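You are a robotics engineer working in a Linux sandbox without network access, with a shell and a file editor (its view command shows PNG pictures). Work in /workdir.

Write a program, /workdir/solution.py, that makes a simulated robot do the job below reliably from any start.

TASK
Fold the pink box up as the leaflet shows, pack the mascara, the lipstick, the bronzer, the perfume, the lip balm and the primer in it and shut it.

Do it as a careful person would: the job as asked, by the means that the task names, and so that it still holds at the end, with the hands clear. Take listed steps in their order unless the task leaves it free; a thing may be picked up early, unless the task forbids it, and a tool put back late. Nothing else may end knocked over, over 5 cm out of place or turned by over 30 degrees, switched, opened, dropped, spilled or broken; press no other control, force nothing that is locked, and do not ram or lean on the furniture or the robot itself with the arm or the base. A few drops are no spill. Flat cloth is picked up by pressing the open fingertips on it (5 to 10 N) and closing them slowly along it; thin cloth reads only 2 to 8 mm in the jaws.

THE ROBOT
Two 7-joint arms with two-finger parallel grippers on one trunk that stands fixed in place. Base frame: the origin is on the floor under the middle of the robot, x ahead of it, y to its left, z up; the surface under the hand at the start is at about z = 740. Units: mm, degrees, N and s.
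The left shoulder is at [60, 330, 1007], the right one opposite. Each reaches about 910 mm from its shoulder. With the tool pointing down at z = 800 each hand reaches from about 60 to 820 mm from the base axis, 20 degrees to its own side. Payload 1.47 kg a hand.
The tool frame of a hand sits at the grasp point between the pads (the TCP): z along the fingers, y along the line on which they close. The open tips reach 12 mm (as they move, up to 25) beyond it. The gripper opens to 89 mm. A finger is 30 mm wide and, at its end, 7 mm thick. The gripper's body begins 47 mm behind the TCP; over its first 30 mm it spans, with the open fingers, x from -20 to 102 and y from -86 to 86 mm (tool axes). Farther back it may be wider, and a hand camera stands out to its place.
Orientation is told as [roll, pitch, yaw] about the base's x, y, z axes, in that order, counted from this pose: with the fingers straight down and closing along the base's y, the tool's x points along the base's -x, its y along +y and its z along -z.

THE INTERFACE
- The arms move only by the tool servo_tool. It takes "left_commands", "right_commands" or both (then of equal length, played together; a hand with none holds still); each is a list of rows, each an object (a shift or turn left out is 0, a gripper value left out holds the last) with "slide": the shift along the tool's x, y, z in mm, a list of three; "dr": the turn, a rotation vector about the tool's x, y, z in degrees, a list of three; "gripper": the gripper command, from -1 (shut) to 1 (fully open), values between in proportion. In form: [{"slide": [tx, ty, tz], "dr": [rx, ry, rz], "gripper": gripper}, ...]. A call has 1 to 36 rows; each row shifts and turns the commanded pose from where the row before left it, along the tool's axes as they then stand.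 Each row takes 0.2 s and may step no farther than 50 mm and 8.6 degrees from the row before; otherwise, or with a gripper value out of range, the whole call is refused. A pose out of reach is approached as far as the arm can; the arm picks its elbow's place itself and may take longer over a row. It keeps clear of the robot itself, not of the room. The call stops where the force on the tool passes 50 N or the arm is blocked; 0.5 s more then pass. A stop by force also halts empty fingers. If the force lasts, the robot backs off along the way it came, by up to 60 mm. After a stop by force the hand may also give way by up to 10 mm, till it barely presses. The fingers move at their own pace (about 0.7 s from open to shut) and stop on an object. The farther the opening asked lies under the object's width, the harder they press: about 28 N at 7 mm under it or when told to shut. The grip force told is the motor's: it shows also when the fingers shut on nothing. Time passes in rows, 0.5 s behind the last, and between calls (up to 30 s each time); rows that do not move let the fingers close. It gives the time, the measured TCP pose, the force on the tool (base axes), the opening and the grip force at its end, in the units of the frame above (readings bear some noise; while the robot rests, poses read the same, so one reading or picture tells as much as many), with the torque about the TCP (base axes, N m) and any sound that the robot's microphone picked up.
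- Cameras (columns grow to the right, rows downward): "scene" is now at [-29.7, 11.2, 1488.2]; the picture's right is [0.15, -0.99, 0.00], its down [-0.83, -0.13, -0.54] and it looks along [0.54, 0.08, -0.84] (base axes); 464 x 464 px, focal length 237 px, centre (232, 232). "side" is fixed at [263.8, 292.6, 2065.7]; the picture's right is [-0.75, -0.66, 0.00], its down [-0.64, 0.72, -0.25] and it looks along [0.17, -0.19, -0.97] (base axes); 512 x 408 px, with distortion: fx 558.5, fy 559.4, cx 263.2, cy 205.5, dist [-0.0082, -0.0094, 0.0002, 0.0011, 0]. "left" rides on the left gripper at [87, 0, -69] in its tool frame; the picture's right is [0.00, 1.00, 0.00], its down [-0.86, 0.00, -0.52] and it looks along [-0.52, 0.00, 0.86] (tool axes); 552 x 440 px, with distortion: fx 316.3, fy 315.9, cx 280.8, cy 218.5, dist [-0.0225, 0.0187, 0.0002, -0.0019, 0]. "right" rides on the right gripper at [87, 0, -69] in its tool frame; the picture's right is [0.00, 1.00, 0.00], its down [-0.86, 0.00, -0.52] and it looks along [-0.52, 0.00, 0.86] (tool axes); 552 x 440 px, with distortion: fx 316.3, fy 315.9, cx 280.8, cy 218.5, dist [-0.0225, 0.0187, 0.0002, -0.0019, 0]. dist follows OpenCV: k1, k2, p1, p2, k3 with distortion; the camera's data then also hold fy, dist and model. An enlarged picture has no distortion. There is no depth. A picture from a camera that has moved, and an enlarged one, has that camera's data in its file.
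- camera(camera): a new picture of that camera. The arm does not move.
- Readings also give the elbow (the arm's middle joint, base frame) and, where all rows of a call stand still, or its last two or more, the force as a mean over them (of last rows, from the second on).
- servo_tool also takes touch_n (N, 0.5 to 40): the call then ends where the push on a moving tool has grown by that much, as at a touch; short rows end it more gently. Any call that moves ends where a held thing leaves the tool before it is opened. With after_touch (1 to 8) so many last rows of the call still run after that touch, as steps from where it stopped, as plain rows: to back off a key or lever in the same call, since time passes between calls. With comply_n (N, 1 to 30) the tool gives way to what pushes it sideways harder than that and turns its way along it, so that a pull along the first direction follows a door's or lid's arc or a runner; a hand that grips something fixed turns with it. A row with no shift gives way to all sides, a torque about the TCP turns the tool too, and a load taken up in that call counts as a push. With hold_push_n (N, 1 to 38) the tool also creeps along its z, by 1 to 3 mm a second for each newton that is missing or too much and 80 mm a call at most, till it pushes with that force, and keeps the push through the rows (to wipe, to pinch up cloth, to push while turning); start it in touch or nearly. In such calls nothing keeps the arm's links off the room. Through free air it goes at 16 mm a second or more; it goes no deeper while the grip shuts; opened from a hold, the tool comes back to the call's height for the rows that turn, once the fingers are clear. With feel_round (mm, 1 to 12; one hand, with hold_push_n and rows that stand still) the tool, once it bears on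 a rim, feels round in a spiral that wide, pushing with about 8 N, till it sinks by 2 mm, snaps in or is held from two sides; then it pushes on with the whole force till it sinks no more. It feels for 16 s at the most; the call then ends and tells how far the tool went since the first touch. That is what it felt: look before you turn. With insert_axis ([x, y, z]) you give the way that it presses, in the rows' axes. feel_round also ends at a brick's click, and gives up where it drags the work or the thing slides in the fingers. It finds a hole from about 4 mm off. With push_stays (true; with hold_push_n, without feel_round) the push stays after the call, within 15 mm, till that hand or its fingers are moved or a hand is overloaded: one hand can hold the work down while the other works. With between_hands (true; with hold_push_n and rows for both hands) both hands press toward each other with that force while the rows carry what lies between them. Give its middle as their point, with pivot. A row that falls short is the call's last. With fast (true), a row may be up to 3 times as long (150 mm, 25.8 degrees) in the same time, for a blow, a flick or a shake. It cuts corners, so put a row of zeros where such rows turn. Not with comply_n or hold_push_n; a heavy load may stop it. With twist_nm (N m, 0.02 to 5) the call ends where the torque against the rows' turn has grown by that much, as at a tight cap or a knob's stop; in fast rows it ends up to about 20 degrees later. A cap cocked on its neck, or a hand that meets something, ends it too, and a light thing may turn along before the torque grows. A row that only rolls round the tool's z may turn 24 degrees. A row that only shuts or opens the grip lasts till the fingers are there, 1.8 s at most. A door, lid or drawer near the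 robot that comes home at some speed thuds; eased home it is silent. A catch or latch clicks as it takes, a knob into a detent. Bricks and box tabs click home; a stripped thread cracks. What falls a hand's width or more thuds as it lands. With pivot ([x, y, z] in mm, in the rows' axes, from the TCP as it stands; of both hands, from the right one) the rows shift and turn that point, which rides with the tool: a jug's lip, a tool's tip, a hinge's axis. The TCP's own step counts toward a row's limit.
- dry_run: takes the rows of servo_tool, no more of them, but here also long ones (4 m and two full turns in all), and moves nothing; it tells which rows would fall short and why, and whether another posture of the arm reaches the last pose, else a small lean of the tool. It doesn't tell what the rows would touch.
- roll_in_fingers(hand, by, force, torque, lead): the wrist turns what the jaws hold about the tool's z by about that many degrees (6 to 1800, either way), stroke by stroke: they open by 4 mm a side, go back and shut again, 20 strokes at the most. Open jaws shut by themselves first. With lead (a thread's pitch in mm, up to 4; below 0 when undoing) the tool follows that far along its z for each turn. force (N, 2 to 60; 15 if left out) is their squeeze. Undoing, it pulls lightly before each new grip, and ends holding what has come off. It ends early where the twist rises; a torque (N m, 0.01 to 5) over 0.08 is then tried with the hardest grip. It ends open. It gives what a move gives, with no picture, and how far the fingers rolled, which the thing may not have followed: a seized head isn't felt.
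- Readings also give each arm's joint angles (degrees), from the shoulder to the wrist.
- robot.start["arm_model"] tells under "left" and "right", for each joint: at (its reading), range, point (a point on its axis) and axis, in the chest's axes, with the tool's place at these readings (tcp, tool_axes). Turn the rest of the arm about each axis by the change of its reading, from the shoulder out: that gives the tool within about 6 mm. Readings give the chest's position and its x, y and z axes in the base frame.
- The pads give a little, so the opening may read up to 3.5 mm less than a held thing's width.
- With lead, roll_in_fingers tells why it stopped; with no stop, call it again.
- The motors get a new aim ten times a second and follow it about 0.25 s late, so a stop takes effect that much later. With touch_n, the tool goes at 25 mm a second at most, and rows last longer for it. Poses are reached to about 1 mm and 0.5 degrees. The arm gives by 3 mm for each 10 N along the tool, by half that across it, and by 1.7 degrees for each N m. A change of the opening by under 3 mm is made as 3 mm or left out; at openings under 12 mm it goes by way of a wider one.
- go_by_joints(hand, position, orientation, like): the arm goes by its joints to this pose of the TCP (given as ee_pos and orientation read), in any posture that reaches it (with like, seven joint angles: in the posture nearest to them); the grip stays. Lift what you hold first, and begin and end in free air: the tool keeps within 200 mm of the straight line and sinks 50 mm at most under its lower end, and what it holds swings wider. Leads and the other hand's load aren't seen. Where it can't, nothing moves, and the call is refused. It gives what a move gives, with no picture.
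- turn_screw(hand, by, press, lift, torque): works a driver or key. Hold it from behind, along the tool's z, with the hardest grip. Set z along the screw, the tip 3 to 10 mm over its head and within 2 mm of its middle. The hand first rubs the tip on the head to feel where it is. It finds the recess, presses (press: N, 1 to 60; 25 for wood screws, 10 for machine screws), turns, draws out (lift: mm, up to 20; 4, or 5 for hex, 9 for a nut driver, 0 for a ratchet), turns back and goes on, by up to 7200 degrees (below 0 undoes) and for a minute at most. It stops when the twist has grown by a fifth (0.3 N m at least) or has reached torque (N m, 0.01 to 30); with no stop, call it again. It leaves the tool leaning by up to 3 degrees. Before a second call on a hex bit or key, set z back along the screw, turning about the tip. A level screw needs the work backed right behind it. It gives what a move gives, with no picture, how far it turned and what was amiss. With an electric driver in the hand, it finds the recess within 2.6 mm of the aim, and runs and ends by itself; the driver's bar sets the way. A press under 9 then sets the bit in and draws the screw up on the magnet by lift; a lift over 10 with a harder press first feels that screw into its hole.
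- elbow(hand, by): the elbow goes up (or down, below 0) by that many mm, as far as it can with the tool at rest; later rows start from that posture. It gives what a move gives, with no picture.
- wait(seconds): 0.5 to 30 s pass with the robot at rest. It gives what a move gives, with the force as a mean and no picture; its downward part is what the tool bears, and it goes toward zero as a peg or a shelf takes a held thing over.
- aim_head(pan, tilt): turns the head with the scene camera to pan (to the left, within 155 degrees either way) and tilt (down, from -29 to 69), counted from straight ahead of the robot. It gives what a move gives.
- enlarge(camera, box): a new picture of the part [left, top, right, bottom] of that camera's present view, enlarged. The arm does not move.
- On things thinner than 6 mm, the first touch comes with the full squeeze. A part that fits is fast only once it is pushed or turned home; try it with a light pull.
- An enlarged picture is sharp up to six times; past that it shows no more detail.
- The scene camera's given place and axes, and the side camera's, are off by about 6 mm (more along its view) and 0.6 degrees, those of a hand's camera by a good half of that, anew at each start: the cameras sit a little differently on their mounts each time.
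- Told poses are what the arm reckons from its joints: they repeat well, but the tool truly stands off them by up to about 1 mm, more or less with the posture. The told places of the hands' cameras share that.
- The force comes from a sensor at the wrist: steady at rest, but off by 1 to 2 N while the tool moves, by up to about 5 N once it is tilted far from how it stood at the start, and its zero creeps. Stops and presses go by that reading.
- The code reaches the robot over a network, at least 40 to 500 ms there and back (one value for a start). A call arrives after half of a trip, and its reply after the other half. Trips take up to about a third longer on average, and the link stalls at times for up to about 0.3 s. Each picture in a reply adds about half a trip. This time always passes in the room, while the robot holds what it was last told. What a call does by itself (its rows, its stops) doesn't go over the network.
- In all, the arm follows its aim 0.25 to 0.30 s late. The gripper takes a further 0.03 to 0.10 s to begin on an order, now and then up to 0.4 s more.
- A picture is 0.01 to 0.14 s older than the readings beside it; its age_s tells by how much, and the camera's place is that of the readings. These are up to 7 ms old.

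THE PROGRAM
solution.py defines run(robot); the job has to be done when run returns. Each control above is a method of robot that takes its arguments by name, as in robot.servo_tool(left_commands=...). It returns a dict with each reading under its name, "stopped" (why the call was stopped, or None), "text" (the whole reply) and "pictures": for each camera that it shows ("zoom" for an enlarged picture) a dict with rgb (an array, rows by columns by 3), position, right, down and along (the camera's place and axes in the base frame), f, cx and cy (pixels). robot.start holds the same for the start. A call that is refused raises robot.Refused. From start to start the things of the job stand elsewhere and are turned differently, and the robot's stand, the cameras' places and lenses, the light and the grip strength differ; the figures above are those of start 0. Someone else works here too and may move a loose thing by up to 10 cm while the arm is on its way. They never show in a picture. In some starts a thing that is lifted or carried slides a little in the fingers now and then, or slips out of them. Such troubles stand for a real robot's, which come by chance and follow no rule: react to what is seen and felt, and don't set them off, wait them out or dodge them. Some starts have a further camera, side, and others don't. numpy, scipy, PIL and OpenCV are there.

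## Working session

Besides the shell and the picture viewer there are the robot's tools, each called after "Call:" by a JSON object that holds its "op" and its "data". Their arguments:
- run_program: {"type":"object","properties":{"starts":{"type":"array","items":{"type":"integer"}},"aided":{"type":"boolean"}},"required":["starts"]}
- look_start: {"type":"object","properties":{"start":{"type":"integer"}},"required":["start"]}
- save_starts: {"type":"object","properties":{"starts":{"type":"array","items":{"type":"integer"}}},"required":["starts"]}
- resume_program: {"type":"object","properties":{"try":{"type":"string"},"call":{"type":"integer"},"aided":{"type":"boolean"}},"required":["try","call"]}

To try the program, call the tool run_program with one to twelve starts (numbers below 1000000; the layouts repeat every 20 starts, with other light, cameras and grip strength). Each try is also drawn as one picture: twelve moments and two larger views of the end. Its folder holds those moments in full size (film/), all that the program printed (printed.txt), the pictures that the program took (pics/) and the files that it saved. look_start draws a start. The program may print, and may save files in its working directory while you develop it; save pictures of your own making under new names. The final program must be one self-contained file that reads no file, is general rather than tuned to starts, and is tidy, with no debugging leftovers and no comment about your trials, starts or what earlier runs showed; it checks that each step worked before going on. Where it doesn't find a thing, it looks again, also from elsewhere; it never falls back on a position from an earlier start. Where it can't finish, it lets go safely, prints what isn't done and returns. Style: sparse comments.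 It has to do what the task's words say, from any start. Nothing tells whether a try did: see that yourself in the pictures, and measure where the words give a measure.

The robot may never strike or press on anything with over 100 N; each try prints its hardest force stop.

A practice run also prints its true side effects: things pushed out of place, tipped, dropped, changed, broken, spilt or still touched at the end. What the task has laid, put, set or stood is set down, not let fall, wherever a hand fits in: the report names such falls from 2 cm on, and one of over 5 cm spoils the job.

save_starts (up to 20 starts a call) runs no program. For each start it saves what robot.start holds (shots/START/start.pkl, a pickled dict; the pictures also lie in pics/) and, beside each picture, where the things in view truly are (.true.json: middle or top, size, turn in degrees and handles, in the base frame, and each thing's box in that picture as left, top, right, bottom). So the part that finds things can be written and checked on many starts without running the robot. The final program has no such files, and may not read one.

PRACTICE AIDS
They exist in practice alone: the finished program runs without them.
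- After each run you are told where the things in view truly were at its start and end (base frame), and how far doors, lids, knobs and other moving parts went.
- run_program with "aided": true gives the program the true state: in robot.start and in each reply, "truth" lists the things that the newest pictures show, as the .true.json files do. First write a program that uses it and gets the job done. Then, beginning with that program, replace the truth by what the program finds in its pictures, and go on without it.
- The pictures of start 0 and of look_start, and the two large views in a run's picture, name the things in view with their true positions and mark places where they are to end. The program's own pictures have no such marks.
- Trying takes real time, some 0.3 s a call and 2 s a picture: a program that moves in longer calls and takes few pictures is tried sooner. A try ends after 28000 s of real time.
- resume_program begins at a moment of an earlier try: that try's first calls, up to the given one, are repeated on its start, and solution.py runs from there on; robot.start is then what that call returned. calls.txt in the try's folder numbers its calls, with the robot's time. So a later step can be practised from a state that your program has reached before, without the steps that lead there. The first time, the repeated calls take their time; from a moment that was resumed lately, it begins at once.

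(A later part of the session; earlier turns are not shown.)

```bash
cd /workdir && sed -n 1,330p solution.py
```

```text
"""Folds the pink mailer box in the leaflet's order, packs the six cosmetics and shuts the lid. Lengths in mm, angles in degrees."""
import re
from functools import partial

import numpy as np
import cv2
from scipy.optimize import least_squares
from scipy.spatial.transform import Rotation

TABLE = 740.0
CARD = 3.0
OPEN = 89.0
R_DOWN = np.diag([-1.0, 1.0, -1.0])
UP = np.array([0.0, 0.0, 1.0])


class Failed(Exception):
    pass


def vec(*a):
    return np.array(a, float)


def sin(deg):
    return np.sin(np.radians(deg))


def cos(deg):
    return np.cos(np.radians(deg))


def norm(a):
    return float(np.linalg.norm(a))


def wrap(deg):
    return (deg + 180.0) % 360.0 - 180.0


def turn(rotvec):
    return Rotation.from_rotvec(rotvec, degrees=True).as_matrix()


def spin(deg):
    return turn([0.0, 0.0, deg])


def reach(width):
    """How far the fingertips stand beyond the TCP at this opening."""
    return np.sqrt(56.7 ** 2 - ((width - 17.0) / 2) ** 2) - 31.6


class Pose:
    """TCP position, unwrapped yaw, the lean of the hand's top (degrees along x, y) and the opening."""

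    def __init__(self, p, yaw, lean=(0, 0), width=0.0):
        self.p, self.yaw, self.lean, self.width = np.array(p, float), float(yaw), np.array(lean[:2], float), float(width)

    @property
    def axes(self):
        return turn([-self.lean[1], self.lean[0], 0.0]) @ spin(self.yaw) @ R_DOWN

    def tip(self, side=0):
        return self.p + self.axes @ vec(0, side * self.width / 2, reach(self.width))

    def shifted(self, d):
        return Pose(self.p + d, self.yaw, self.lean, self.width)

    def opened(self, width):
        return Pose(self.p, self.yaw, self.lean, width)

    def toward(self, other, t):
        return Pose(self.p + t * (other.p - self.p), self.yaw + t * (other.yaw - self.yaw),
                    self.lean + t * (other.lean - self.lean), other.width)


class Hand:
    def __init__(self, cell, name):
        self.cell, self.name = cell, name
        self.sign = 1 if name == "left" else -1
        self.shoulder = vec(60, 330 * self.sign)
        self.zero = np.zeros(3)
        self.aim = Pose((0, 0, 0), 0, width=OPEN)
        self.sync()

    def read(self, what):
        return self.cell.state[f"{self.name}_{what}"]

    @property
    def pose(self):
        p = np.array(self.read("ee_pos"), float)
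        R = Rotation.from_euler("xyz", self.read("orientation"), degrees=True).as_matrix()
        top = R[:, 2]
        lean = top[:2] / max(norm(top[:2]), 1e-9) * np.degrees(np.arccos(np.clip(top[2], -1, 1)))
        flat = turn([-lean[1], lean[0], 0.0]).T @ R
        yaw = np.degrees(np.arctan2(flat[1, 0], flat[0, 0]))
        return Pose(p, self.aim.yaw + wrap(yaw - self.aim.yaw), lean, self.read("grip_width"))

    @property
    def force(self):
        return np.array(self.read("wrist_force"), float) - self.zero

    def tare(self):
        self.zero = np.array(self.read("wrist_force"), float)

    def sync(self):
        self.aim = self.pose.opened(self.aim.width)

    def split(self, way, step):
        out, last = [], self.aim
        for goal in way:
            angle = abs(goal.yaw - last.yaw) + norm(goal.lean - last.lean)
            n = int(max(1, np.ceil(norm(goal.p - last.p) / step - 1e-6), np.ceil(angle / 8.4)))
            out += [last.toward(goal, (i + 1) / n) for i in range(n)]
            last = goal
        return out

    def rows(self, poses):
        out, last = [], self.aim
        for q in poses:
            R = last.axes
            out.append({"slide": (R.T @ (q.p - last.p)).tolist(),
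                        "dr": Rotation.from_matrix(R.T @ q.axes).as_rotvec(degrees=True).tolist(),
                        "gripper": float(np.clip(q.width / 44.5 - 1, -1, 1))})
            last = q
        return out

    def move(self, *way, step=40.0, **options):
        return self.cell.play({self: self.split(way, step)}, **options)

    def shift(self, d, **options):
        return self.move(self.aim.shifted(d), **options)

    def press(self, d, force, most, first=0.0, stiffness=2.0):
        """Go along d, by the given way at most, till the steady push there is about the force."""
        gone, step = 0.0, first
        while True:
            if step:
                self.shift(step * d, step=2.5)
                gone += step
            missing = force + self.force @ d
            if missing < 1.0:
                return True
            step = min(most - gone, 4.0, max(missing / stiffness, 2.0 if missing > force - 1.0 else 0.0))
            if step < 0.2:
                return False

    def keep_pressing(self, force):
        axis = self.aim.axes.T @ -UP
        self.cell.play({self: [self.aim] * 4}, hold_push_n=force, push_stays=True, insert_axis=axis.tolist(), comply_n=2)

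    def links(self, angles):
        """The outer end of the elbow's housing, and the tool's place and axes, at these joint angles."""
        start = self.cell.robot.start
        model, R, t = start["arm_model"][self.name], np.transpose(start["chest axes"]), vec(*start["chest position"])
        ends = []
        for axis, point, change in zip(model["axis"], model["point"], angles - model["at"]):
            ends.append(R @ (point - 110 * vec(*axis)) + t)
            joint = turn(change * vec(*axis))
            R, t = R @ joint, t + R @ (point - joint @ point)
        return ends[3], R @ model["tcp"] + t, R @ np.transpose(model["tool_axes"])

    def posture(self, goal, shoulder):
        """Joint angles for the pose, with the first one near the given and the right elbow clear of the room's wall."""
        usual = vec(shoulder, 0, 30 - shoulder, 120, 0, 70, 30 + self.sign * 180 - goal.yaw)
        def misses(angles):
            elbow, p, axes = self.links(angles)
            off = Rotation.from_matrix(axes.T @ goal.axes).as_rotvec(degrees=True)
            return vec(*(p - goal.p), *(5 * off), min(0.0, elbow[1] + 410), 5 * min(0.0, angles[0] + 30), *(0.02 * (angles - usual)))
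        return least_squares(misses, usual).x

    def swing(self, goal, shoulder):
        """Go there by the joints."""
        orientation = Rotation.from_matrix(goal.axes @ R_DOWN).as_euler("xyz", degrees=True)
        self.cell.state = self.cell.robot.go_by_joints(hand=self.name, position=goal.p.tolist(), orientation=orientation.tolist(),
                                                       like=self.posture(goal, shoulder).tolist())
        if self.cell.state["stopped"]:
            self.sync()
            raise Failed(f"the {self.name} arm met something on its way")
        self.aim.yaw = goal.yaw
        self.sync()


class Cell:
    def __init__(self, robot):
        self.robot, self.state, self.clicks = robot, robot.start, 0
        self.left, self.right = Hand(self, "left"), Hand(self, "right")

    def play(self, plan, carrying=False, **options):
        """Run the hands through their lists of poses; gives the reason of a stop, if any."""
        count, first = max(len(poses) for poses in plan.values()), 0
        while first < count:
            last = min(first + 36, count)
            part = {hand: (poses + [poses[-1]] * count)[first:last] for hand, poses in plan.items()}
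            self.state = self.robot.servo_tool(**{f"{hand.name}_commands": hand.rows(poses) for hand, poses in part.items()}, **options)
            stopped, text = self.state["stopped"], self.state["text"]
            short = "out of reach" in text
            self.clicks += sum(line.count("click") for line in text.splitlines() if line.startswith("heard"))
            for hand in (self.left, self.right):
                if hand in part:
                    hand.aim = part[hand][-1]
                if stopped or short or hand not in part or "hold_push_n" in options:
                    hand.sync()
            if short and not stopped:
                raise Failed("a pose is out of reach")
            if stopped and (carrying or "held thing" not in stopped):
                return stopped
            if stopped:
                row = re.search(r"in row (\d+)", text)
                done = first + (int(row.group(1)) - 1 if row else last - first - 1)
                plan = {hand: hand.split(poses[min(done, len(poses) - 1):][:1], 10.0) + poses[done + 1:] for hand, poses in plan.items()}
                count, last = max(len(poses) for poses in plan.values()), 0
            first = last
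        return None


class Frame:
    """The box's frame: u from its front to its lid, v to the left, z above the table."""

    def __init__(self, x, y, yaw):
        self.origin, self.yaw = vec(x, y, TABLE), float(yaw)

    def toward(self, other, t):
        return Frame(*(self.origin + t * (other.origin - self.origin))[:2], self.yaw + t * (other.yaw - self.yaw))

    def way(self, d):
        return spin(self.yaw) @ vec(*d, *[0] * (3 - len(d)))

    def world(self, q):
        return self.origin + self.way(q)

    def local(self, p):
        return spin(-self.yaw) @ (p - self.origin)

    def pose(self, q, yaw, width=0.0, side=0, lean=(0, 0)):
        """The pose with the end of one pad's inner face (side +-1), or the middle of both (0), at q."""
        pose = Pose((0, 0, 0), yaw + self.yaw, self.way(lean), width)
        return pose.shifted(self.world(q) - pose.tip(side))


def both_sides(half):
    return half + [(u, -v) for u, v in reversed(half)]


def blank():
    """The panels of the flat blank: parent, a point of the crease, the way out from it, the outline."""
    panels = {
        "bottom": (None, None, None, both_sides([(-71.6, 101.5), (71.6, 101.5)])),
        "front": ("bottom", (-71.6, 0), (-1, 0), both_sides([(-114.7, 102), (-71.6, 102)])),
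        "top": ("front", (-114.7, 0), (-1, 0), both_sides([(-121.5, 98.5), (-114.7, 98.5)])),
        "inner": ("top", (-121.5, 0), (-1, 0),
                  both_sides([(-160.7, 38), (-163.7, 41), (-163.7, 69), (-160.7, 72), (-160.7, 95), (-121.5, 97.5)])),
        "back": ("bottom", (71.6, 0), (1, 0), both_sides([(71.6, 100.5), (114.6, 100.5)])),
        "lid": ("back", (114.6, 0), (1, 0), both_sides([(114.6, 97.5), (248, 97.5)])),
        "flap": ("lid", (248, 0), (1, 0), both_sides([(248, 92), (281.5, 79.5)]))}
    for s, name in ((1, "left"), (-1, "right")):
        def mirrored(*points):
            return [(u, s * v) for u, v in points]
        side = f"{name} side"
        panels[side] = "bottom", (0, s * 101.5), (0, s), mirrored((-68.4, 101.5), (-68.4, 144.6), (68.4, 144.6), (68.4, 101.5))
        panels[f"{name} front ear"] = side, (-68.4, 0), (-1, 0), mirrored(
            (-68.4, 103.5), (-122.4, 103.5), (-122.4, 132), (-105, 142.3), (-68.4, 142.3))
        panels[f"{name} back ear"] = side, (68.4, 0), (1, 0), mirrored(
            (68.4, 103.5), (68.4, 142.3), (99, 142.3), (117, 132), (117, 103.5))
        panels[f"{name} wing"] = "lid", (0, s * 97.5), (0, s), mirrored(
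            (122, 97.5), (128, 110), (141, 122), (163, 131), (227, 131), (240, 97.5))
    return panels


PANELS = blank()
CREASES = list(PANELS)[1:]
CAMERAS = ("scene", "left", "right")
MOUNT, MOUNT_AXES = vec(87, 0, -69), np.column_stack([(0, 1, 0), (-0.857, 0, -0.515), (-0.515, 0, 0.857)])
PINK = 0.11
HUES = {"purple": (-104, 0.10), "red": (-6, 0.27), "gold": (43, 0.13), "yellow": (50, 0.24), "teal": (180, 0.135),
        "slate": (-143, 0.036)}


def unfold(shape):
    """Each panel's turn and shift into the base frame. A shape is x, y, yaw and the creases' angles."""
    placed = {"bottom": (spin(shape[2]), vec(shape[0], shape[1], TABLE + CARD / 2))}
    for name, angle in zip(CREASES, shape[3:]):
        parent, point, out, _ = PANELS[name]
        (R, t), fold, point = placed[parent], turn(angle * vec(out[1], -out[0], 0)), vec(*point, 0)
        placed[name] = R @ fold, t + R @ (point - fold @ point)
    return placed


def faces(shape, eye):
    """The outline of each panel's face toward the eye."""
    for name, (R, t) in unfold(shape).items():
        lift = CARD / 2 * np.sign((eye - t) @ R[:, 2])
        yield name, np.array([(*p, lift) for p in PANELS[name][3]]), R, t


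def ramp(x, none, full):
    return np.clip((x - none) / (full - none), 0, 1)


def paint(size, outlines):
    mask = np.zeros(size, np.uint8)
    for outline in outlines:
        cv2.fillPoly(mask, [np.round(np.clip(outline, -4000, 4000) * 16).astype(np.int32)], 1, shift=4)
    return mask


def sample(image, q):
    q = np.asarray(q, np.float32)
    flat = q.reshape(-1, q.shape[-2], 2)
    out = cv2.remap(image, flat[..., 0], flat[..., 1], cv2.INTER_LINEAR)
    return out.reshape(q.shape[:-1] + image.shape[2:])


def grid(low, high, pitch, z):
    x, y = np.meshgrid(np.arange(low[0], high[0], pitch), np.arange(low[1], high[1], pitch))
    return np.dstack([x, y, np.full(x.shape, z)])


class View:
    """A picture, with colours told as shares of the table's. The error is the mount's shift and turn."""

    def __init__(self, name, data, white=None, error=np.zeros(6)):
        self.name, self.data, self.error = name, data, error
        self.axes = np.column_stack([data["right"], data["down"], data["along"]])
        rgb = cv2.GaussianBlur(np.asarray(data["rgb"], np.float32), (0, 0), 0.7)
        self.size = rgb.shape[:2]
        self.white = self.table_colour(rgb) if white is None else white
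        self.rgb = rgb / self.white.astype(np.float32)
        self.light = self.rgb.mean(2)
```

```bash
cd /workdir && sed -n 1050,1280p solution.py
```

```text
        self.check("back", 24)

    # Packing

    def level(self, at):
        """The height of what lies under this place."""
        for frame, half, level in ((self.box, (71, 101), CARD), (Frame(*self.board.at), (125, 100), self.board.height)):
            if (abs(frame.local(vec(*at[:2], 0))[:2]) < half).all():
                return level
        return 0.0

    def spot(self, item, view, near, far):
        score, at = item.find(view, near, self.level(near), far)
        if far > 30:
            score, at = item.find(view, at, self.level(at), 16)
        return at if score > item.sure and at[0] > min(self.nearest, self.board.at[0] - 160) else None

    def locate(self, item):
        """Look for the thing from above the board, then the box, then around them; note the others on the way."""
        board = self.board.at[:2]
        for near in (board, self.box.origin[:2], board + (-110, 60), board + (0, -170), board + (130, 60)):
            self.reach_out(self.lookout(near))
            view = self.eyes.view("right")
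            for other in self.items:
                at = self.spot(other, view, near, 220) if other is item or other not in self.packed else None
                if at is not None:
                    other.at = at
            if item.at is not None:
                return
        raise Failed(f"the {item.name} is not to be seen")

    def room(self, item, at, yaw, spare):
        """How far the other things and the box's walls stay from the thing and from the fingers beside it."""
        rings = [other.at[:2] + other.outline(other.at[2]) for other in self.items if other is not item and other.at is not None]
        rings.append(np.array([self.box.world(q)[:2] for q in both_sides([(-63.5, 100), (67, 100)])]))
        points = np.vstack([ring + t * (np.roll(ring, 1, 0) - ring) for ring in rings for t in np.arange(0, 1, len(ring) / 120)])
        points = abs((points - at[:2]) @ spin(yaw)[:2, :2])
        body = np.linalg.norm(points, axis=1) - item.across / 2 if item.disc else (points - (item.along / 2, item.across / 2)).max(1)
        return min(body.min(), (points - (FACE, (item.across + spare) / 2 + 13)).max(1).min())

    def grasp(self, item, z):
        """The pose over the thing, turned and opened so that the fingers have room."""
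        yaws = range(-240, -59, 10) if item.disc else [-150 + wrap(2 * (item.at[2] - 90 * (item.along < item.across) + 150)) / 2]
        yaw = max(yaws, key=lambda yaw: min(10.0, self.room(item, item.at, yaw, 26)) - abs(yaw + 130) / 50)
        spare = np.clip(20 + 2 * self.room(item, item.at, yaw, 26), 9, 26)
        return WORLD.pose((*item.at[:2], z), yaw, item.across, lean=PITCH * vec(cos(yaw), sin(yaw))).opened(item.across + spare)

    def slot(self, item):
        """The free place in the box that is nearest to the one meant for the thing."""
        def merit(q):
            return min(4.0, self.room(item, self.box.world(q), self.box.yaw - 90, 7)) - norm(q - item.slot) / 30
        rough = max(grid((-42, -72), (47, 81), 4, 0)[..., :2].reshape(-1, 2), key=merit)
        return max(grid(rough - 3, rough + 4, 1, 0)[..., :2].reshape(-1, 2), key=merit)

    def inside(self, item):
        return item.at is not None and (abs(self.box.local(vec(*item.at[:2], 0))[:2]) < (51, 86)).all()

    def sight(self, item):
        """Hover over the thing and find it again from there."""
        for _ in range(4):
            if item.at is None:
                self.locate(item)
            self.reach_out(self.grasp(item, 95))
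            last, item.at = item.at, self.spot(item, self.eyes.view("right"), item.at, 30)
            if item.at is not None and norm(item.at[:2] - last[:2]) < 12:
                return
        raise Failed(f"the {item.name} does not show clearly")

    def pack(self, item):
        hand, shut = self.right, item.across - 9
        def over_box(place, z, opening=shut):
            return self.box.pose((*place, z), -90, item.across, lean=(0, -PITCH)).opened(opening)
        def carry(*way, **options):
            stopped = hand.move(*way, carrying=True, **options)
            if hand.read("grip_width") < shut + 2.5:
                raise Failed(f"the {item.name} is not in the fingers")
            return stopped
        self.guesses = []
        self.bring_home(70.0)
        self.sight(item)
        if self.inside(item) and self.room(item, item.at, self.grasp(item, 0).yaw, 9) < 0:
            return self.packed.append(item)
        level, down, up = self.level(item.at), self.grasp(item, self.level(item.at) + 7), self.grasp(item, 64).opened(shut)
        try:
            self.travel(hand, down, 65)
            carry(*[down.opened(shut)] * 3)
            way = [] if self.inside(item) else [over_box((-5, -170), 66)]
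            if carry(up, up, *way, *[over_box(self.slot(item), 66)] * 2, step=25.0):
                raise Failed(f"the {item.name} met something on its way")
            _, views = self.look()
            held = self.box.local(hand.pose.tip())
            score, at = item.find(views[2], hand.pose.tip(), held[2] - 7, 24)
            astray = (self.box.local(vec(*at[:2], 0)) - held)[:2] * (0, score > LIKE)
            place = self.slot(item)
            carry(*[over_box(place - astray, 60)] * 2, step=10.0)
            hand.tare()
            carry(over_box(place - astray, CARD + 3), step=5.0, touch_n=3)
            if hand.pose.tip()[2] > TABLE + CARD + 17:
                carry(over_box(place, 66), over_box((-5, -170), 66), up, up, step=25.0)
                raise Failed(f"the {item.name} does not go down into its place")
        except Failed:
            item.at = None
            if hand.read("grip_width") > shut + 2.5 and hand.aim.width == shut:
                hand.tare()
                hand.shift((TABLE + level + 3 - hand.pose.tip()[2]) * UP, step=5.0, touch_n=3)
            raise
        hand.move(*[hand.aim.opened(item.across + 7)] * 2)
        hand.move(hand.aim.shifted(20 * UP), *[over_box(place, 95, item.across + 7)] * 2, step=15.0)
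        item.at = self.spot(item, self.eyes.view("right"), self.box.world(place), 30)
        hand.move(over_box((-5, -170), 95, item.across + 7))
        if not self.inside(item):
            raise Failed(f"the {item.name} is not in the box")
        self.packed.append(item)

    def count(self):
        """Go over the box once more, and pack what does not show in it."""
        self.reach_out(self.lookout(self.box.origin))
        _, views = self.look()
        for item in self.items:
            item.at = self.spot(item, views[2], self.box.origin, 100)
            if not self.inside(item):
                item.at, self.packed = None, [other for other in self.packed if other is not item]
        for item in self.items:
            if item not in self.packed:
                self.pack(item)

    # Shutting

    def shut(self):
        stands = (36, 0, 45), (48, 18, 45), (55, 40, 48), (75, 58, 50), (88, 76, 95), (88, 92, 87)
        self.guesses = [dict(zip(("back", "lid", "flap"), angles)) for angles in stands]
        if self.seen["lid"] < 70:
            self.bring_home(70.0)
            self.swing_lid()
        else:
            self.travel(self.left, self.box.pose((-45, 0, 85), 270), 150)
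            self.left.move(self.box.pose((-45, 0, 45), 270), step=4.0, touch_n=10)
        for name, angle in (("back", 88), ("lid", 92), ("flap", 87)):
            self.expect(name, angle, 4)
        self.stand_by(self.left, 0, 270)
        self.stand_by(self.right, 0, -90)
        self.check("lid", 86)
        if self.seen["back"] < 80:
            raise Failed("the lid has sprung open")

    def swing_lid(self):
        """The left hand sweeps the lid over and straddles it and the back wall; the right one stops the box, then tucks the flap in."""
        left, right = self.left, self.right
        def on_lid(back, lid, r, off=1.5):
            return vec(71.6, 1.5) + 43 * vec(cos(back), sin(back)) + r * vec(cos(back + lid), sin(back + lid)) \
                + off * vec(sin(back + lid), -cos(back + lid))
        def finger(u, z, yaw=192, lean=0):
            size = FACE * abs(cos(yaw)) + PAD * abs(sin(yaw))
            return self.box.pose((u + size * cos(lean), 0, z - size * sin(lean)), yaw, 86, -1, (lean, 0))
        def straddle(slope, back=75.0):
            drop = (8.5 + 1.5 * sin(slope)) * cos(slope) - (back - 72) * sin(slope)
            return self.box.pose((back, 0, 37), 270, 86, 1, (slope + np.degrees(np.arcsin(drop / 86)), 0))
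        def bumper(u):
            return self.box.pose((u - FACE * cos(28), 0, 11), 0, 80, lean=(-28, 0))
        def horn(u, z):
            return self.box.pose((u - FACE * cos(22), -10, z - FACE * sin(22)), 0, lean=(-22, 0))
        def on_flap(flap, off=1.5):
            a = 160 + flap
            return on_lid(90, 70, 133, 0) + 23 * vec(cos(a), sin(a)) + off * vec(sin(a), -cos(a))

        self.travel(right, bumper(-95), 90)
        self.look()
        right.move(bumper(-75), step=6.0)
        back, lid = self.seen["back"], self.seen["lid"]
        u, z = on_lid(back, lid, 116)
        self.travel(left, finger(max(u, on_lid(back, lid, 133)[0]) + 28, z), 190)
        left.tare()
        way = [(a, lid + (12 - lid) * (a - back) / (90 - back), 116) for a in np.linspace(back, 90, 7)]
        left.move(*[finger(*on_lid(*q)) for q in way + [(90, 25, 116), (90, 34, 114), (90, 45, 110), (90, 53, 104)]], step=10.0)
        right.move(bumper(-90), bumper(-115).shifted(30 * UP).opened(0), step=12.0)
        left.move(finger(*on_lid(90, 59, 101), 205, 5), finger(*on_lid(90, 63, 97), 235, 10), finger(*on_lid(90, 67, 88), 270, 20),
                  straddle(22, 79), straddle(20), step=6.0)
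        right.move(horn(-110, 95), horn(*on_flap(46, 12)), step=15.0)
        right.tare()
        right.move(*[horn(*on_flap(a)) for a in range(47, 96, 6)], step=5.0)
        for _ in range(3):
            span = self.box.local(left.pose.tip(1))[0] - self.box.local(right.pose.tip() - FACE * right.pose.axes[:, 0])[0]
            if abs(span - 132.5) < 0.6:
                break
            right.shift(self.box.way((min(1.2 * (span - 132.5), 6), 0)), step=3.0)
        self.cell.play({left: [straddle(20 - 1.5 * i) for i in range(1, 7)],
                        right: [right.aim.shifted(-2.5 * i * UP) for i in range(1, 7)]})
        left.move(straddle(8), step=3.0)
        right.move(right.aim.shifted(self.box.way((-12, 0, 4))), right.aim.shifted(self.box.way((-50, 0, 25))), step=6.0)
        left.move(straddle(4, 76), *[straddle(0, 76)] * 3, step=3.0)
        left.move(left.aim.shifted(self.box.way((2, 0, 12))), step=3.0)

    def steps(self):
        return [("finding the box", self.survey), ("laying the blank out", partial(self.bring_home, 7.0)),
                *[(f"the {SIDES[s]} side", partial(self.fold_side, s)) for s in (-1, 1)],
                *[(f"a {SIDES[s]} ear", partial(self.fold_ear, s, end)) for s, end in ((-1, -1), (-1, 1), (1, 1), (1, -1))],
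                ("the front wall", self.raise_front), ("the inner wall and its tabs", self.fold_front),
                ("drawing the box near", self.draw_near),
                *[(f"the {SIDES[s]} wing", partial(self.fold_wing, s)) for s in (1, -1)],
                ("the flap", self.fold_flap), ("the back wall", self.fold_back),
                *[(f"packing the {item.name}", partial(self.pack, item)) for item in self.items],
                ("checking the contents", self.count), ("shutting the lid", self.shut)]

    def attempt(self, step, tries=4):
        """Gives the last trouble if the step can't be done."""
        trouble = None
        for _ in range(tries):
            try:
                if trouble:
                    self.withdraw()
                    if self.home:
                        for hand in self.hands.values():
                            self.stand_by(hand, 0, hand.sign * 270, 190)
                        self.look(self.guesses)
                step()
                return None
            except (Failed, self.cell.robot.Refused) as failure:
                trouble = str(failure)
        return trouble


def run(robot):
    job = Job(robot)
    steps = job.steps()
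    for i, (_, step) in enumerate(steps):
        trouble = job.attempt(step)
        if trouble:
            job.attempt(job.withdraw, 1)
            print(f"Not done, as {trouble}: {', '.join(what for what, _ in steps[i:])}.")
            return
    print("The box is folded, packed and shut.")
```

View /workdir/runs/082_start5905/film.png

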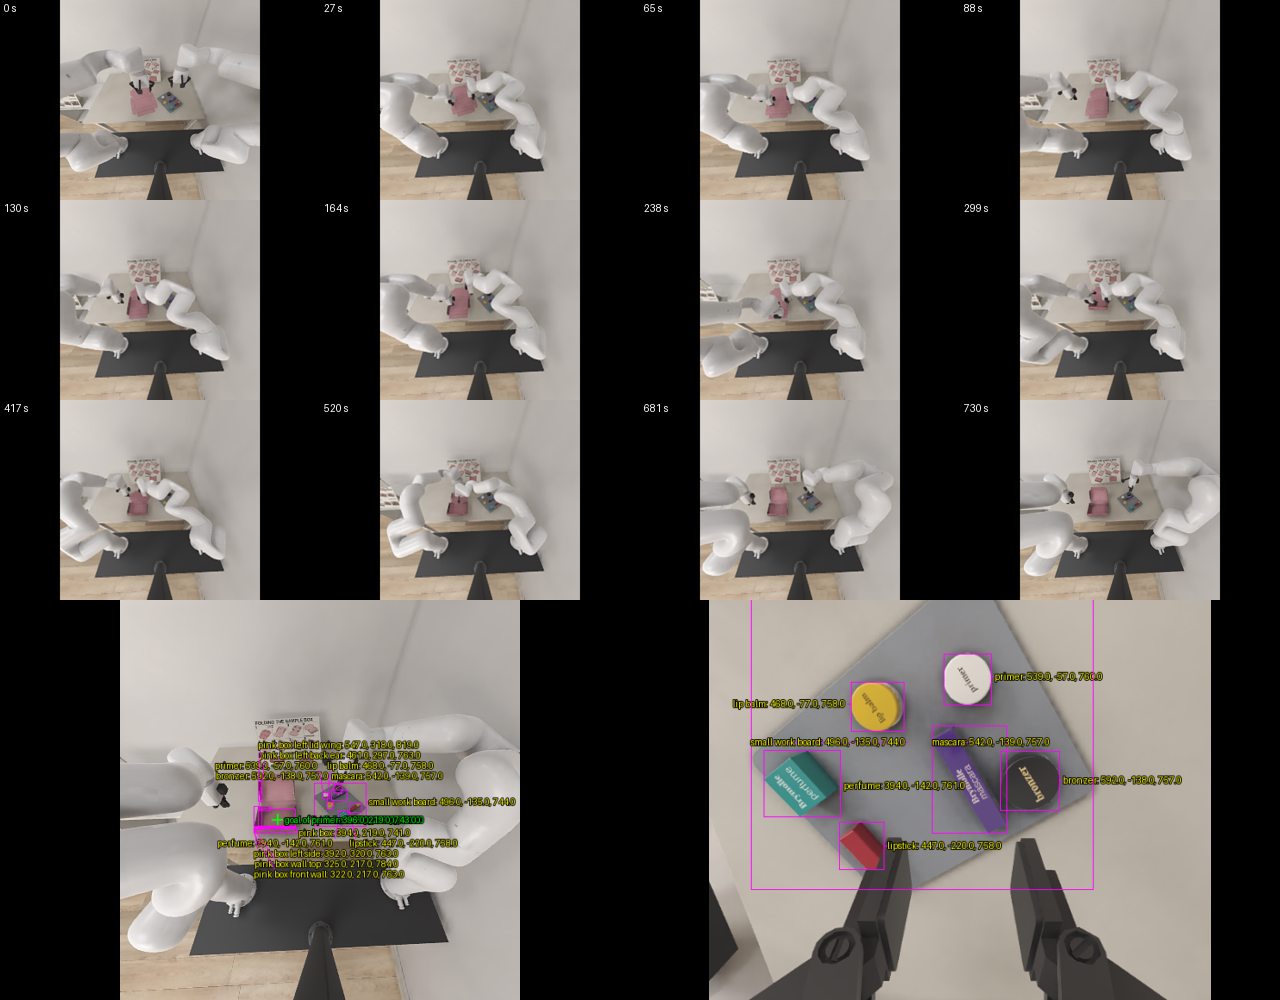

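```bash
cd /workdir && sed -n 330,700p solution.py
```

```text
        self.light = self.rgb.mean(2)
        self.shares = (self.rgb + 0.01) / (3 * self.light[..., None] + 0.03)
        self.pink = np.clip((1 - 3 * self.shares[..., 1]) / PINK, -0.3, 1.2) * np.clip(self.light / 0.12 - 1, 0, 1)
        self.pink[(self.shares[..., 0] < self.shares[..., 2] - 0.02)] = 0

    @property
    def eye(self):
        return self.data["position"] + self.axes @ self.error[:3]

    def table_colour(self, rgb):
        q = self.project(grid((380, -350), (720, 480), 6, TABLE)).reshape(-1, 2)
        q = q[self.shows(q)]
        colours = sample(rgb, q) if len(q) > 50 else rgb.reshape(-1, 3) + 1
        colours = colours[colours[:, 1] > 0.6 * np.percentile(colours[:, 1], 90)]
        green = colours[:, 1] / colours.sum(1)
        return np.median(colours[green >= np.median(green)], 0)

    def likeness(self, colour, pixels):
        """How well each pixel fits the colour. White is what is brighter than all around it, within so many pixels."""
        r, g, b = np.moveaxis(self.shares, 2, 0)
        strength, shade = np.linalg.norm(self.shares - 1 / 3, axis=2), self.light / np.percentile(self.light, 75)
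        if colour == "white":
            around = cv2.morphologyEx(cv2.medianBlur(self.light, 5), cv2.MORPH_OPEN, np.ones((pixels, pixels), np.uint8))
            return ramp(self.light / (around + 0.01), 1.04, 1.16) * ramp(shade, 0.55, 0.8) * ramp(strength, 0.045, 0.028)
        if colour == "black":
            return ramp(shade, 0.56, 0.4) * ramp(strength, 0.07, 0.045)
        hue, usual = HUES[colour]
        off = wrap(np.degrees(np.arctan2(np.sqrt(3) * (g - b), 2 * r - g - b)) - hue)
        return ramp(abs(off), 18 + 1 / usual, 8 + 0.6 / usual) * ramp(strength / usual, 0.4, 0.7)

    def fingers(self):
        """Where a hand's camera sees its own fingers."""
        if "opening" not in self.data:
            return np.zeros(self.size, bool)
        half, end, hulls = self.data["opening"] / 2, reach(self.data["opening"]), []
        for part in (((half, 0), (half + 7, 0), (half, 38), (half + 12, 36)), ((half + 2, 32), (half + 14, 32), (4, 72), (half + 26, 58))):
            for s in (1, -1):
                points = np.array([(x, s * y, end - back) for x in (-15.5, 15.5) for y, back in part])
                q = self.project(self.data["position"] + (points - MOUNT) @ MOUNT_AXES @ self.axes.T)
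                hulls.append(cv2.convexHull(np.float32(q))[:, 0])
        return cv2.dilate(paint(self.size, hulls), np.ones((3, 3), np.uint8)) > 0

    def depth(self, points):
        return (points - self.eye) @ self.axes[:, 2]

    def project(self, points, error=None):
        error, data = self.error if error is None else error, self.data
        d = ((points - data["position"]) @ self.axes - error[:3]) @ turn(error[3:])
        z = np.maximum(d[..., 2], 5.0)
        x, y = d[..., 0] / z, d[..., 1] / z
        if "dist" in data:
            k1, k2, p1, p2, k3 = data["dist"]
            r2 = np.minimum(x * x + y * y, 1.5)
            swell = 1 + r2 * (k1 + r2 * (k2 + r2 * k3))
            a, b = np.clip(x, -1.2, 1.2), np.clip(y, -1.2, 1.2)
            x, y = x * swell + 2 * p1 * a * b + p2 * (r2 + 2 * a * a), y * swell + p1 * (r2 + 2 * b * b) + 2 * p2 * a * b
        return np.stack([data["cx"] + data["f"] * x, data["cy"] + data.get("fy", data["f"]) * y], -1) - 0.5 * ("dist" not in data)

    def shows(self, q, margin=2):
        return (q > margin).all(-1) & (q[..., 0] < self.size[1] - 1 - margin) & (q[..., 1] < self.size[0] - 1 - margin)

    def silhouette(self, shape):
        outlines = []
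        for _, outline, R, t in faces(shape, self.eye):
            ring = outline @ R.T + t
            ring = (ring[:, None] + np.linspace(0, 1, 6, endpoint=False)[:, None] * (np.roll(ring, -1, 0) - ring)[:, None])
            outlines.append(self.project(ring.reshape(-1, 3)))
        return paint(self.size, outlines)

    def stray(self, shape):
        """The area of pink, in square mm, that shows where the flat blank would lie but the shape does not."""
        scale = self.depth(vec(*shape[:2], TABLE)) / self.data["f"]
        if scale < 0.1:
            return 0.0
        rim = cv2.distanceTransform(1 - self.silhouette(shape), cv2.DIST_L2, 3) * scale
        beside = (rim > 7) & (self.silhouette(np.pad(shape[:3], (0, len(CREASES)))) > 0)
        return float((beside & (self.pink > 0.7)).sum() * scale ** 2)

    def edges(self, shape, within):
        """Points on the box's silhouette, and the pink edges found across it within so many mm."""
        mask, names, local, world, along = self.silhouette(shape).astype(np.float32), [], [], [], []
        for name, outline, R, t in faces(shape, self.eye):
            for a, b in zip(outline, np.roll(outline, -1, 0)):
                n = int(norm(b - a) // 6)
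                for point in a + (np.arange(n)[:, None] + 0.5) / max(n, 1) * (b - a):
                    names.append(name), local.append(point), world.append(R @ point + t), along.append(R @ (b - a) / norm(b - a))
        names, local, world = np.array(names), np.array(local), np.array(world)
        q, depth = self.project(world), self.depth(world)
        tangent = self.project(world + along) - q
        tangent /= np.linalg.norm(tangent, axis=1, keepdims=True) + 1e-9
        normal, scale = tangent[:, ::-1] * (1, -1), np.maximum(depth, 1) / self.data["f"]
        width = np.clip(2.5 / scale, 2.5, 8)[:, None]
        filled = sample(mask, q + width * normal) - sample(mask, q - width * normal)
        normal *= -np.sign(filled)[:, None]
        keep = (abs(filled) > 0.9) & self.shows(q, 6) & (depth > 40)
        if not keep.any():
            return None
        names, local, q, tangent, normal, scale, width = (x[keep] for x in (names, local, q, tangent, normal, scale, width))
        stride = width / 4
        n = int(min(80, np.ceil((within / scale[:, None] / stride).max()))) + 5
        offset = np.arange(-n, n + 1) * stride
        line = q[:, None] + offset[..., None] * normal[:, None]
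        pink = np.mean([sample(self.pink, line + k * (0.7 * width * tangent)[:, None]) for k in (-1, 0, 1)], 0)
        total = np.cumsum(np.minimum(pink, 1), 1)
        at = np.arange(5, 2 * n - 4)
        inside, outside = (total[:, at - 1] - total[:, at - 5]) / 4, (total[:, at + 4] - total[:, at]) / 4
        way = offset[:, at] * scale[:, None]
        score = (inside - outside) * (1 - 0.3 * abs(way) / within) * (abs(way) <= within) * self.shows(line[:, at], 4)
        rows, best = np.arange(len(q)), score.argmax(1)
        span = at[best][:, None] + np.arange(-4, 5)
        around = pink[rows[:, None], span]
        high, low = around[:, :2].mean(1), around[:, -2:].mean(1)
        around = around * sample(self.light, line[rows[:, None], span])
        around -= around[:, -2:].mean(1, keepdims=True)
        part = np.clip(around / np.maximum(around[:, :2].mean(1, keepdims=True), 0.02), 0, 1).sum(1) - 4.5
        found = q + (offset[rows, at[best]] + part * stride[:, 0])[:, None] * normal
        lit = sample(self.light, found + 1.3 * width * normal) > 0.5 * sample(self.light, found - 1.3 * width * normal)
        good = (score[rows, best] > 0.35) & (high - low > 0.55) & (low < 0.4) & lit
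        return [x[good] for x in (names, local, found, normal, scale)] if good.any() else None

    def misses(self, edges, placed, error):
        names, local, found, normal, scale = edges
        world = np.empty_like(local)
        for name in set(names):
            R, t = placed[name]
            world[names == name] = local[names == name] @ R.T + t
        return ((self.project(world, error) - found) * normal).sum(1) * scale


class Eyes:
    """Fits the box to the pictures, and learns on the way how the cameras sit on their mounts."""

    def __init__(self, cell):
        self.cell, self.robot, self.white = cell, cell.robot, {}
        self.errors = np.zeros(18)
        self.certainty = np.diag(1 / vec(5, 5, 8, *[0.5] * 3, *[2.5, 2.5, 4.5, 0.3, 0.3, 0.3] * 2) ** 2)
        self.first = [self.view(name, self.robot.start["pictures"].get(name)) for name in CAMERAS]

    def view(self, name, data=None):
        data = dict(data or self.robot.camera(camera=name)["pictures"][name])
        if name != "scene":
            data["opening"] = self.cell.state[f"{name}_grip_width"]
        view = View(name, data, self.white.get(name), self.errors.reshape(3, 6)[CAMERAS.index(name)])
        self.white[name] = view.white
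        return view

    def zoom(self, points):
        q = self.first[0].project(np.array(points))
        middle, half = (q.min(0) + q.max(0)) / 2, np.clip(np.ptp(q, axis=0).max() / 2, 39, 200)
        middle = np.clip(middle, half, np.array(self.first[0].size[::-1]) - half)
        box = [int(x) for x in (*(middle - half), *(middle + half))]
        return self.view("scene", self.robot.enlarge(camera="scene", box=box)["pictures"]["zoom"])

    def search(self, views, shape, far, yaws):
        """The place within so many mm at which the box covers the most pink."""
        pitch, size = 4.0, 330.0
        plane = grid(shape[:2] - size - far, shape[:2] + size + far, pitch, TABLE + CARD)
        maps = []
        for view in views:
            q = view.project(plane)
            maps.append((np.minimum(sample(view.pink, q), 1) - 0.3) * view.shows(q) * (view.depth(plane) > 40))
        best, n = (-np.inf, shape), int(2 * size / pitch)
        for yaw in yaws:
            turned, score = vec(*shape[:2], yaw, *shape[3:]), 0
            for view, seen in zip(views, maps):
                rings = [outline @ R.T + t - view.eye for _, outline, R, t in faces(turned, view.eye)]
                rings = [view.eye + ring * (TABLE + CARD - view.eye[2]) / np.minimum(ring[:, 2:], -20) for ring in rings]
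                mask = paint((n, n), [(ring[:, :2] - shape[:2] + size) / pitch for ring in rings])
                score = score + cv2.matchTemplate(seen.astype(np.float32), mask.astype(np.float32), cv2.TM_CCORR)
            _, top, _, place = cv2.minMaxLoc(score)
            if top > best[0]:
                best = top, vec(*(shape[:2] - far + pitch * np.array(place)), *turned[2:])
        return best[1]

    def fit(self, views, shape, play, learn=False):
        """Gives the merit of the fit, mainly the length of edge that agrees, and the shape that fits the pink edges."""
        k = len(shape)
        prior = np.zeros((k + 18, k + 18))
        prior[:k, :k], prior[k:, k:] = np.diag(1 / vec(30, 30, 10, *play) ** 2), self.certainty
        start = np.concatenate([shape, self.errors])
        x = start.copy()
        for limit in (16, 10, 6, 4, 3):
            seen = []
            for view in views:
                first = k + 6 * CAMERAS.index(view.name)
                view.error = x[first:first + 6].copy()
                edges = view.edges(x[:k], limit)
                if edges:
                    seen.append((view, edges, first))
            if not seen:
                return -np.inf, shape

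            def misses(x):
                placed = unfold(x[:k])
                return np.concatenate([view.misses(edges, placed, x[first:first + 6]) for view, edges, first in seen])
            miss = misses(x)
            slope = np.column_stack([(misses(x + 0.05 * e) - miss) / 0.05 for e in np.eye(len(x))])
            noise = np.concatenate([np.hypot(1.5, edges[4]) for _, edges, _ in seen])
            step = np.zeros(len(x))
            for tight in (0.5, 0.35, 0.25, 0.25):
                weight = 1 / noise ** 2 / (1 + ((miss + slope @ step) / (tight * limit + 0.4)) ** 2) ** 2
                curve = prior + slope.T @ (weight[:, None] * slope)
                step = np.linalg.solve(curve, prior @ (start - x) - slope.T @ (weight * miss))
            x += step
        if learn:
            spread = np.linalg.inv(curve)[k:, k:] + np.diag(vec(*[0.3, 0.3, 0.3, 0.02, 0.02, 0.02] * 3) ** 2)
            self.errors, self.certainty = x[k:], np.linalg.inv(spread)
        merit, placed = -sum(view.stray(x[:k]) for view in views) / 4, unfold(x[:k])
        for view, edges, first in seen:
            agree = abs(view.misses(edges, placed, x[first:first + 6])) < 1.5
            found, scale = edges[2][agree], edges[4][agree]
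            crowd = ramp(np.linalg.norm(found[:, None] - found, axis=2) * scale[:, None], 6, 0).sum(1)
            merit += (6 / crowd).sum()
        return merit, x[:k]


UNSEEN, LIKE = 0.3, 0.42


class Thing:
    """A block or a disc, told by colours that reach so far down from its top."""

    def __init__(self, name, size, colours, down=None, slot=None, disc=False, sure=LIKE):
        self.name, self.colours, self.slot, self.disc, self.sure = name, colours, slot, disc, sure
        self.length, self.width, self.height = size
        self.down, self.at = down or self.height, None
        self.along, self.across = (self.length, self.width) if self.length > 50 else (self.width, self.length)

    def outline(self, yaw):
        if self.disc:
            return self.length / 2 * np.array([(cos(a), sin(a)) for a in range(0, 360, 12)])
        return np.array(both_sides([(-self.length, self.width), (self.length, self.width)])) / 2 @ spin(yaw)[:2, :2].T

    def stencil(self, yaw, eye, pitch):
        """What counts for and against the thing on the plane of its top, as seen from the eye."""
        n = int((np.hypot(self.length, self.width) / 2 + self.down * norm(eye[:2]) / eye[2] + 10) / pitch)
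        top = self.outline(yaw)
        foot = top + (eye[:2] - top) * self.down / (eye[2] + self.down)
        mask = paint((2 * n + 1,) * 2, [cv2.convexHull(np.float32(np.vstack([top, foot]) / pitch + n))[:, 0]])
        ring = (cv2.distanceTransform(1 - mask, cv2.DIST_L2, 3) <= 6 / pitch) & (mask == 0)
        return cv2.GaussianBlur(np.float32(mask / mask.sum() - ring / ring.sum()), (0, 0), 1 / pitch)

    def match(self, view, likeness, near, level, far, yaws, pitch):
        z, steps, yaws = TABLE + level + self.height, int(far / pitch), [0] if self.disc else yaws
        stencils = [self.stencil(yaw, view.eye - (*near[:2], z), pitch) for yaw in yaws]
        half = (steps + len(stencils[0]) // 2) * pitch
        plane = grid(near[:2] - half, near[:2] + half + pitch / 2, pitch, z)
        q = view.project(plane)
        seen = np.float32(np.where(view.shows(q) & (view.depth(plane) > 40), sample(likeness, q), UNSEEN))
        scores = np.array([cv2.matchTemplate(seen, stencil, cv2.TM_CCORR) for stencil in stencils])
        k, row, column = np.unravel_index(scores.argmax(), scores.shape)
        return scores.max(), vec(*(near[:2] + pitch * (vec(column, row) - steps)), yaws[k])

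    def find(self, view, near, level, far):
        """How well the best place within so many mm looks like the thing, and its x, y and yaw."""
        pixels = int(0.7 * self.length * view.data["f"] / max(60.0, view.depth(vec(*near[:2], TABLE + level + self.height)))) * 2 + 1
        likeness = np.float32(np.where(view.fingers(), UNSEEN, np.max([view.likeness(colour, pixels) for colour in self.colours], 0)))
        rough, yaws = max(2.0, self.width / 40), range(0, 180, 10 if self.length < 150 else 4)
        _, at = self.match(view, likeness, near, level, far, yaws, rough)
        _, at = self.match(view, likeness, at, level, 8 * rough, yaws, rough / 2)
        return self.match(view, likeness, at, level, 2 * rough, at[2] + np.arange(-8, 9, 2), rough / 4)


def things():
    board = Thing("board", (250, 200, 8), ["slate"])
    return board, [
        Thing("mascara", (96, 19, 19), ["purple"], slot=(36, 40)),
        Thing("lipstick", (72, 20, 20), ["red", "gold"], slot=(36, -50)),
        Thing("bronzer", (48, 48, 18), ["black", "gold"], slot=(-18, 63), disc=True),
        Thing("perfume", (42, 34, 26), ["teal"], slot=(-18, 16)),
        Thing("lip balm", (36, 36, 20), ["yellow"], down=7, slot=(-18, -25), disc=True),
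        Thing("primer", (34, 34, 24), ["white"], down=8, slot=(-18, -65), disc=True, sure=0.6)]


SAFE = 110.0
FACE, PAD = 15.5, 6.5  # half the width and half the thickness of the shut fingertips
PITCH = 14.0
SIDES = {1: "left", -1: "right"}
WORLD = Frame(0, 0, 0)


class Job:
    def __init__(self, robot):
        self.cell = Cell(robot)
        self.eyes = Eyes(self.cell)
        self.left, self.right = self.cell.left, self.cell.right
        self.hands = {1: self.left, -1: self.right}
        (self.board, self.items), self.packed = things(), []
        self.box, self.home, self.nearest, self.guesses = None, None, None, []
        self.expected, self.seen = dict.fromkeys(CREASES, (0.0, 0.4)), dict.fromkeys(CREASES, 0.0)
        self.holder, self.anchor, self.held = None, None, None

    # Looking

    @property
    def shape(self):
        return vec(*self.box.origin[:2], self.box.yaw, *[angle for angle, _ in self.expected.values()])

    def expect(self, name, angle, play=7.0):
        self.expected[name] = angle, play

    def look(self, guesses=(), learn=False):
        """Fit the box to new pictures. Its creases may stand as one of the guesses says, and it may have been moved."""
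        points = np.vstack([outline @ R.T + t for _, outline, R, t in faces(self.shape, UP)])
        views = [self.eyes.zoom(np.vstack([points - 45, points + 45])), self.eyes.view("left"), self.eyes.view("right")]
        def fit(shape, guess, handicap):
            angles = [guess.get(name, angle) for name, (angle, _) in self.expected.items()]
            play = [10.0 if name in guess else play for name, (_, play) in self.expected.items()]
            merit, fitted = self.eyes.fit(views, vec(*shape[:3], *angles), play)
            return merit - handicap, fitted, play, guess
        def best(*fits):
            return max(fits, key=lambda found: found[0])
        found = fit(self.shape, {}, 0)
        elsewhere = self.eyes.search(views, found[1], 130, self.box.yaw + np.arange(-36, 37, 4))
        if norm(elsewhere[:2] - found[1][:2]) + 2 * abs(elsewhere[2] - found[1][2]) > 14:
            found = best(found, fit(elsewhere, {}, 150))
        merit, fitted, play, guess = best(found, *[fit(found[1], guess, 70) for guess in guesses])
        if learn and merit > 1000:
            self.eyes.fit(views, fitted, play, learn=True)
        self.box, self.seen = Frame(*fitted[:3]), dict(zip(CREASES, fitted[3:]))
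        for name in guess:
            self.expect(name, self.seen[name])
        if self.holder:
            self.anchor = self.holder.pose
        return merit, views

    def doubt(self, name, rest):
        self.guesses = [{name: angle} for angle in np.linspace(0, rest, 4)]

    def check(self, name, least):
        self.look(self.guesses)
        if self.seen[name] < least:
            raise Failed(f"the {name} stands at {self.seen[name]:.0f} degrees only")

    def survey(self):
        if self.box:
            self.cell.state = self.cell.robot.aim_head(pan=5, tilt=55)
            self.eyes.first = [self.eyes.view(name) for name in CAMERAS]
        flat = self.eyes.search(self.eyes.first, vec(490, 150, 0, *[0] * len(CREASES)), 200, range(-60, 61, 4))
        self.box = Frame(*self.eyes.fit(self.eyes.first, flat, [0.4] * len(CREASES), learn=True)[1][:3])
        self.find_board(self.eyes.first)
        self.left.swing(Pose((min(self.box.origin[0] + 110, 640), self.box.origin[1] + 20, TABLE + 280), 180), 45)
        self.right.swing(self.lookout(self.board.at), 65)
        merit, views = self.look(learn=True)
        if merit < 600 or self.find_board(views) < LIKE:
            raise Failed("the blank or the board is not to be seen")
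        self.nearest = min((outline @ R.T + t)[:, 0].min() for _, outline, R, t in faces(self.shape, UP))
        self.home = Frame(455, max(222.0, (self.board.at[:2] + self.board.outline(self.board.at[2]))[:, 1].max() + 185), 0)

    def lookout(self, at):
        out = at[:2] + (110, 0) - self.right.shoulder
        return Pose((*(self.right.shoulder + out * np.clip(norm(out), 540, 620) / norm(out)), TABLE + 280), -180, width=OPEN)

    def find_board(self, views):
        score, self.board.at = max((self.board.find(view, vec(500, -120), 0, 200) for view in views), key=lambda found: found[0])
        return score

    # Moving and holding

    def travel(self, hand, goal, height=SAFE):
        """Up, across and down to the goal, with the fingertips over the given height on the way."""
        hand.sync()
        def over(pose):
            return pose.shifted(UP * max(0.0, TABLE + height - pose.tip()[2]))
        way = [over(hand.aim)] * 2 if hand.aim.tip()[2] < TABLE + height - 1 else []
        way.append(over(goal))
        guard = goal.shifted(UP * max(0.0, TABLE + min(height, 65) - goal.tip()[2]))
        if hand.move(*way, way[-1], guard, guard):
            raise Failed(f"the {hand.name} hand met something on its way")
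        hand.sync()
        if norm(hand.aim.p - guard.p) > 1.5:
```

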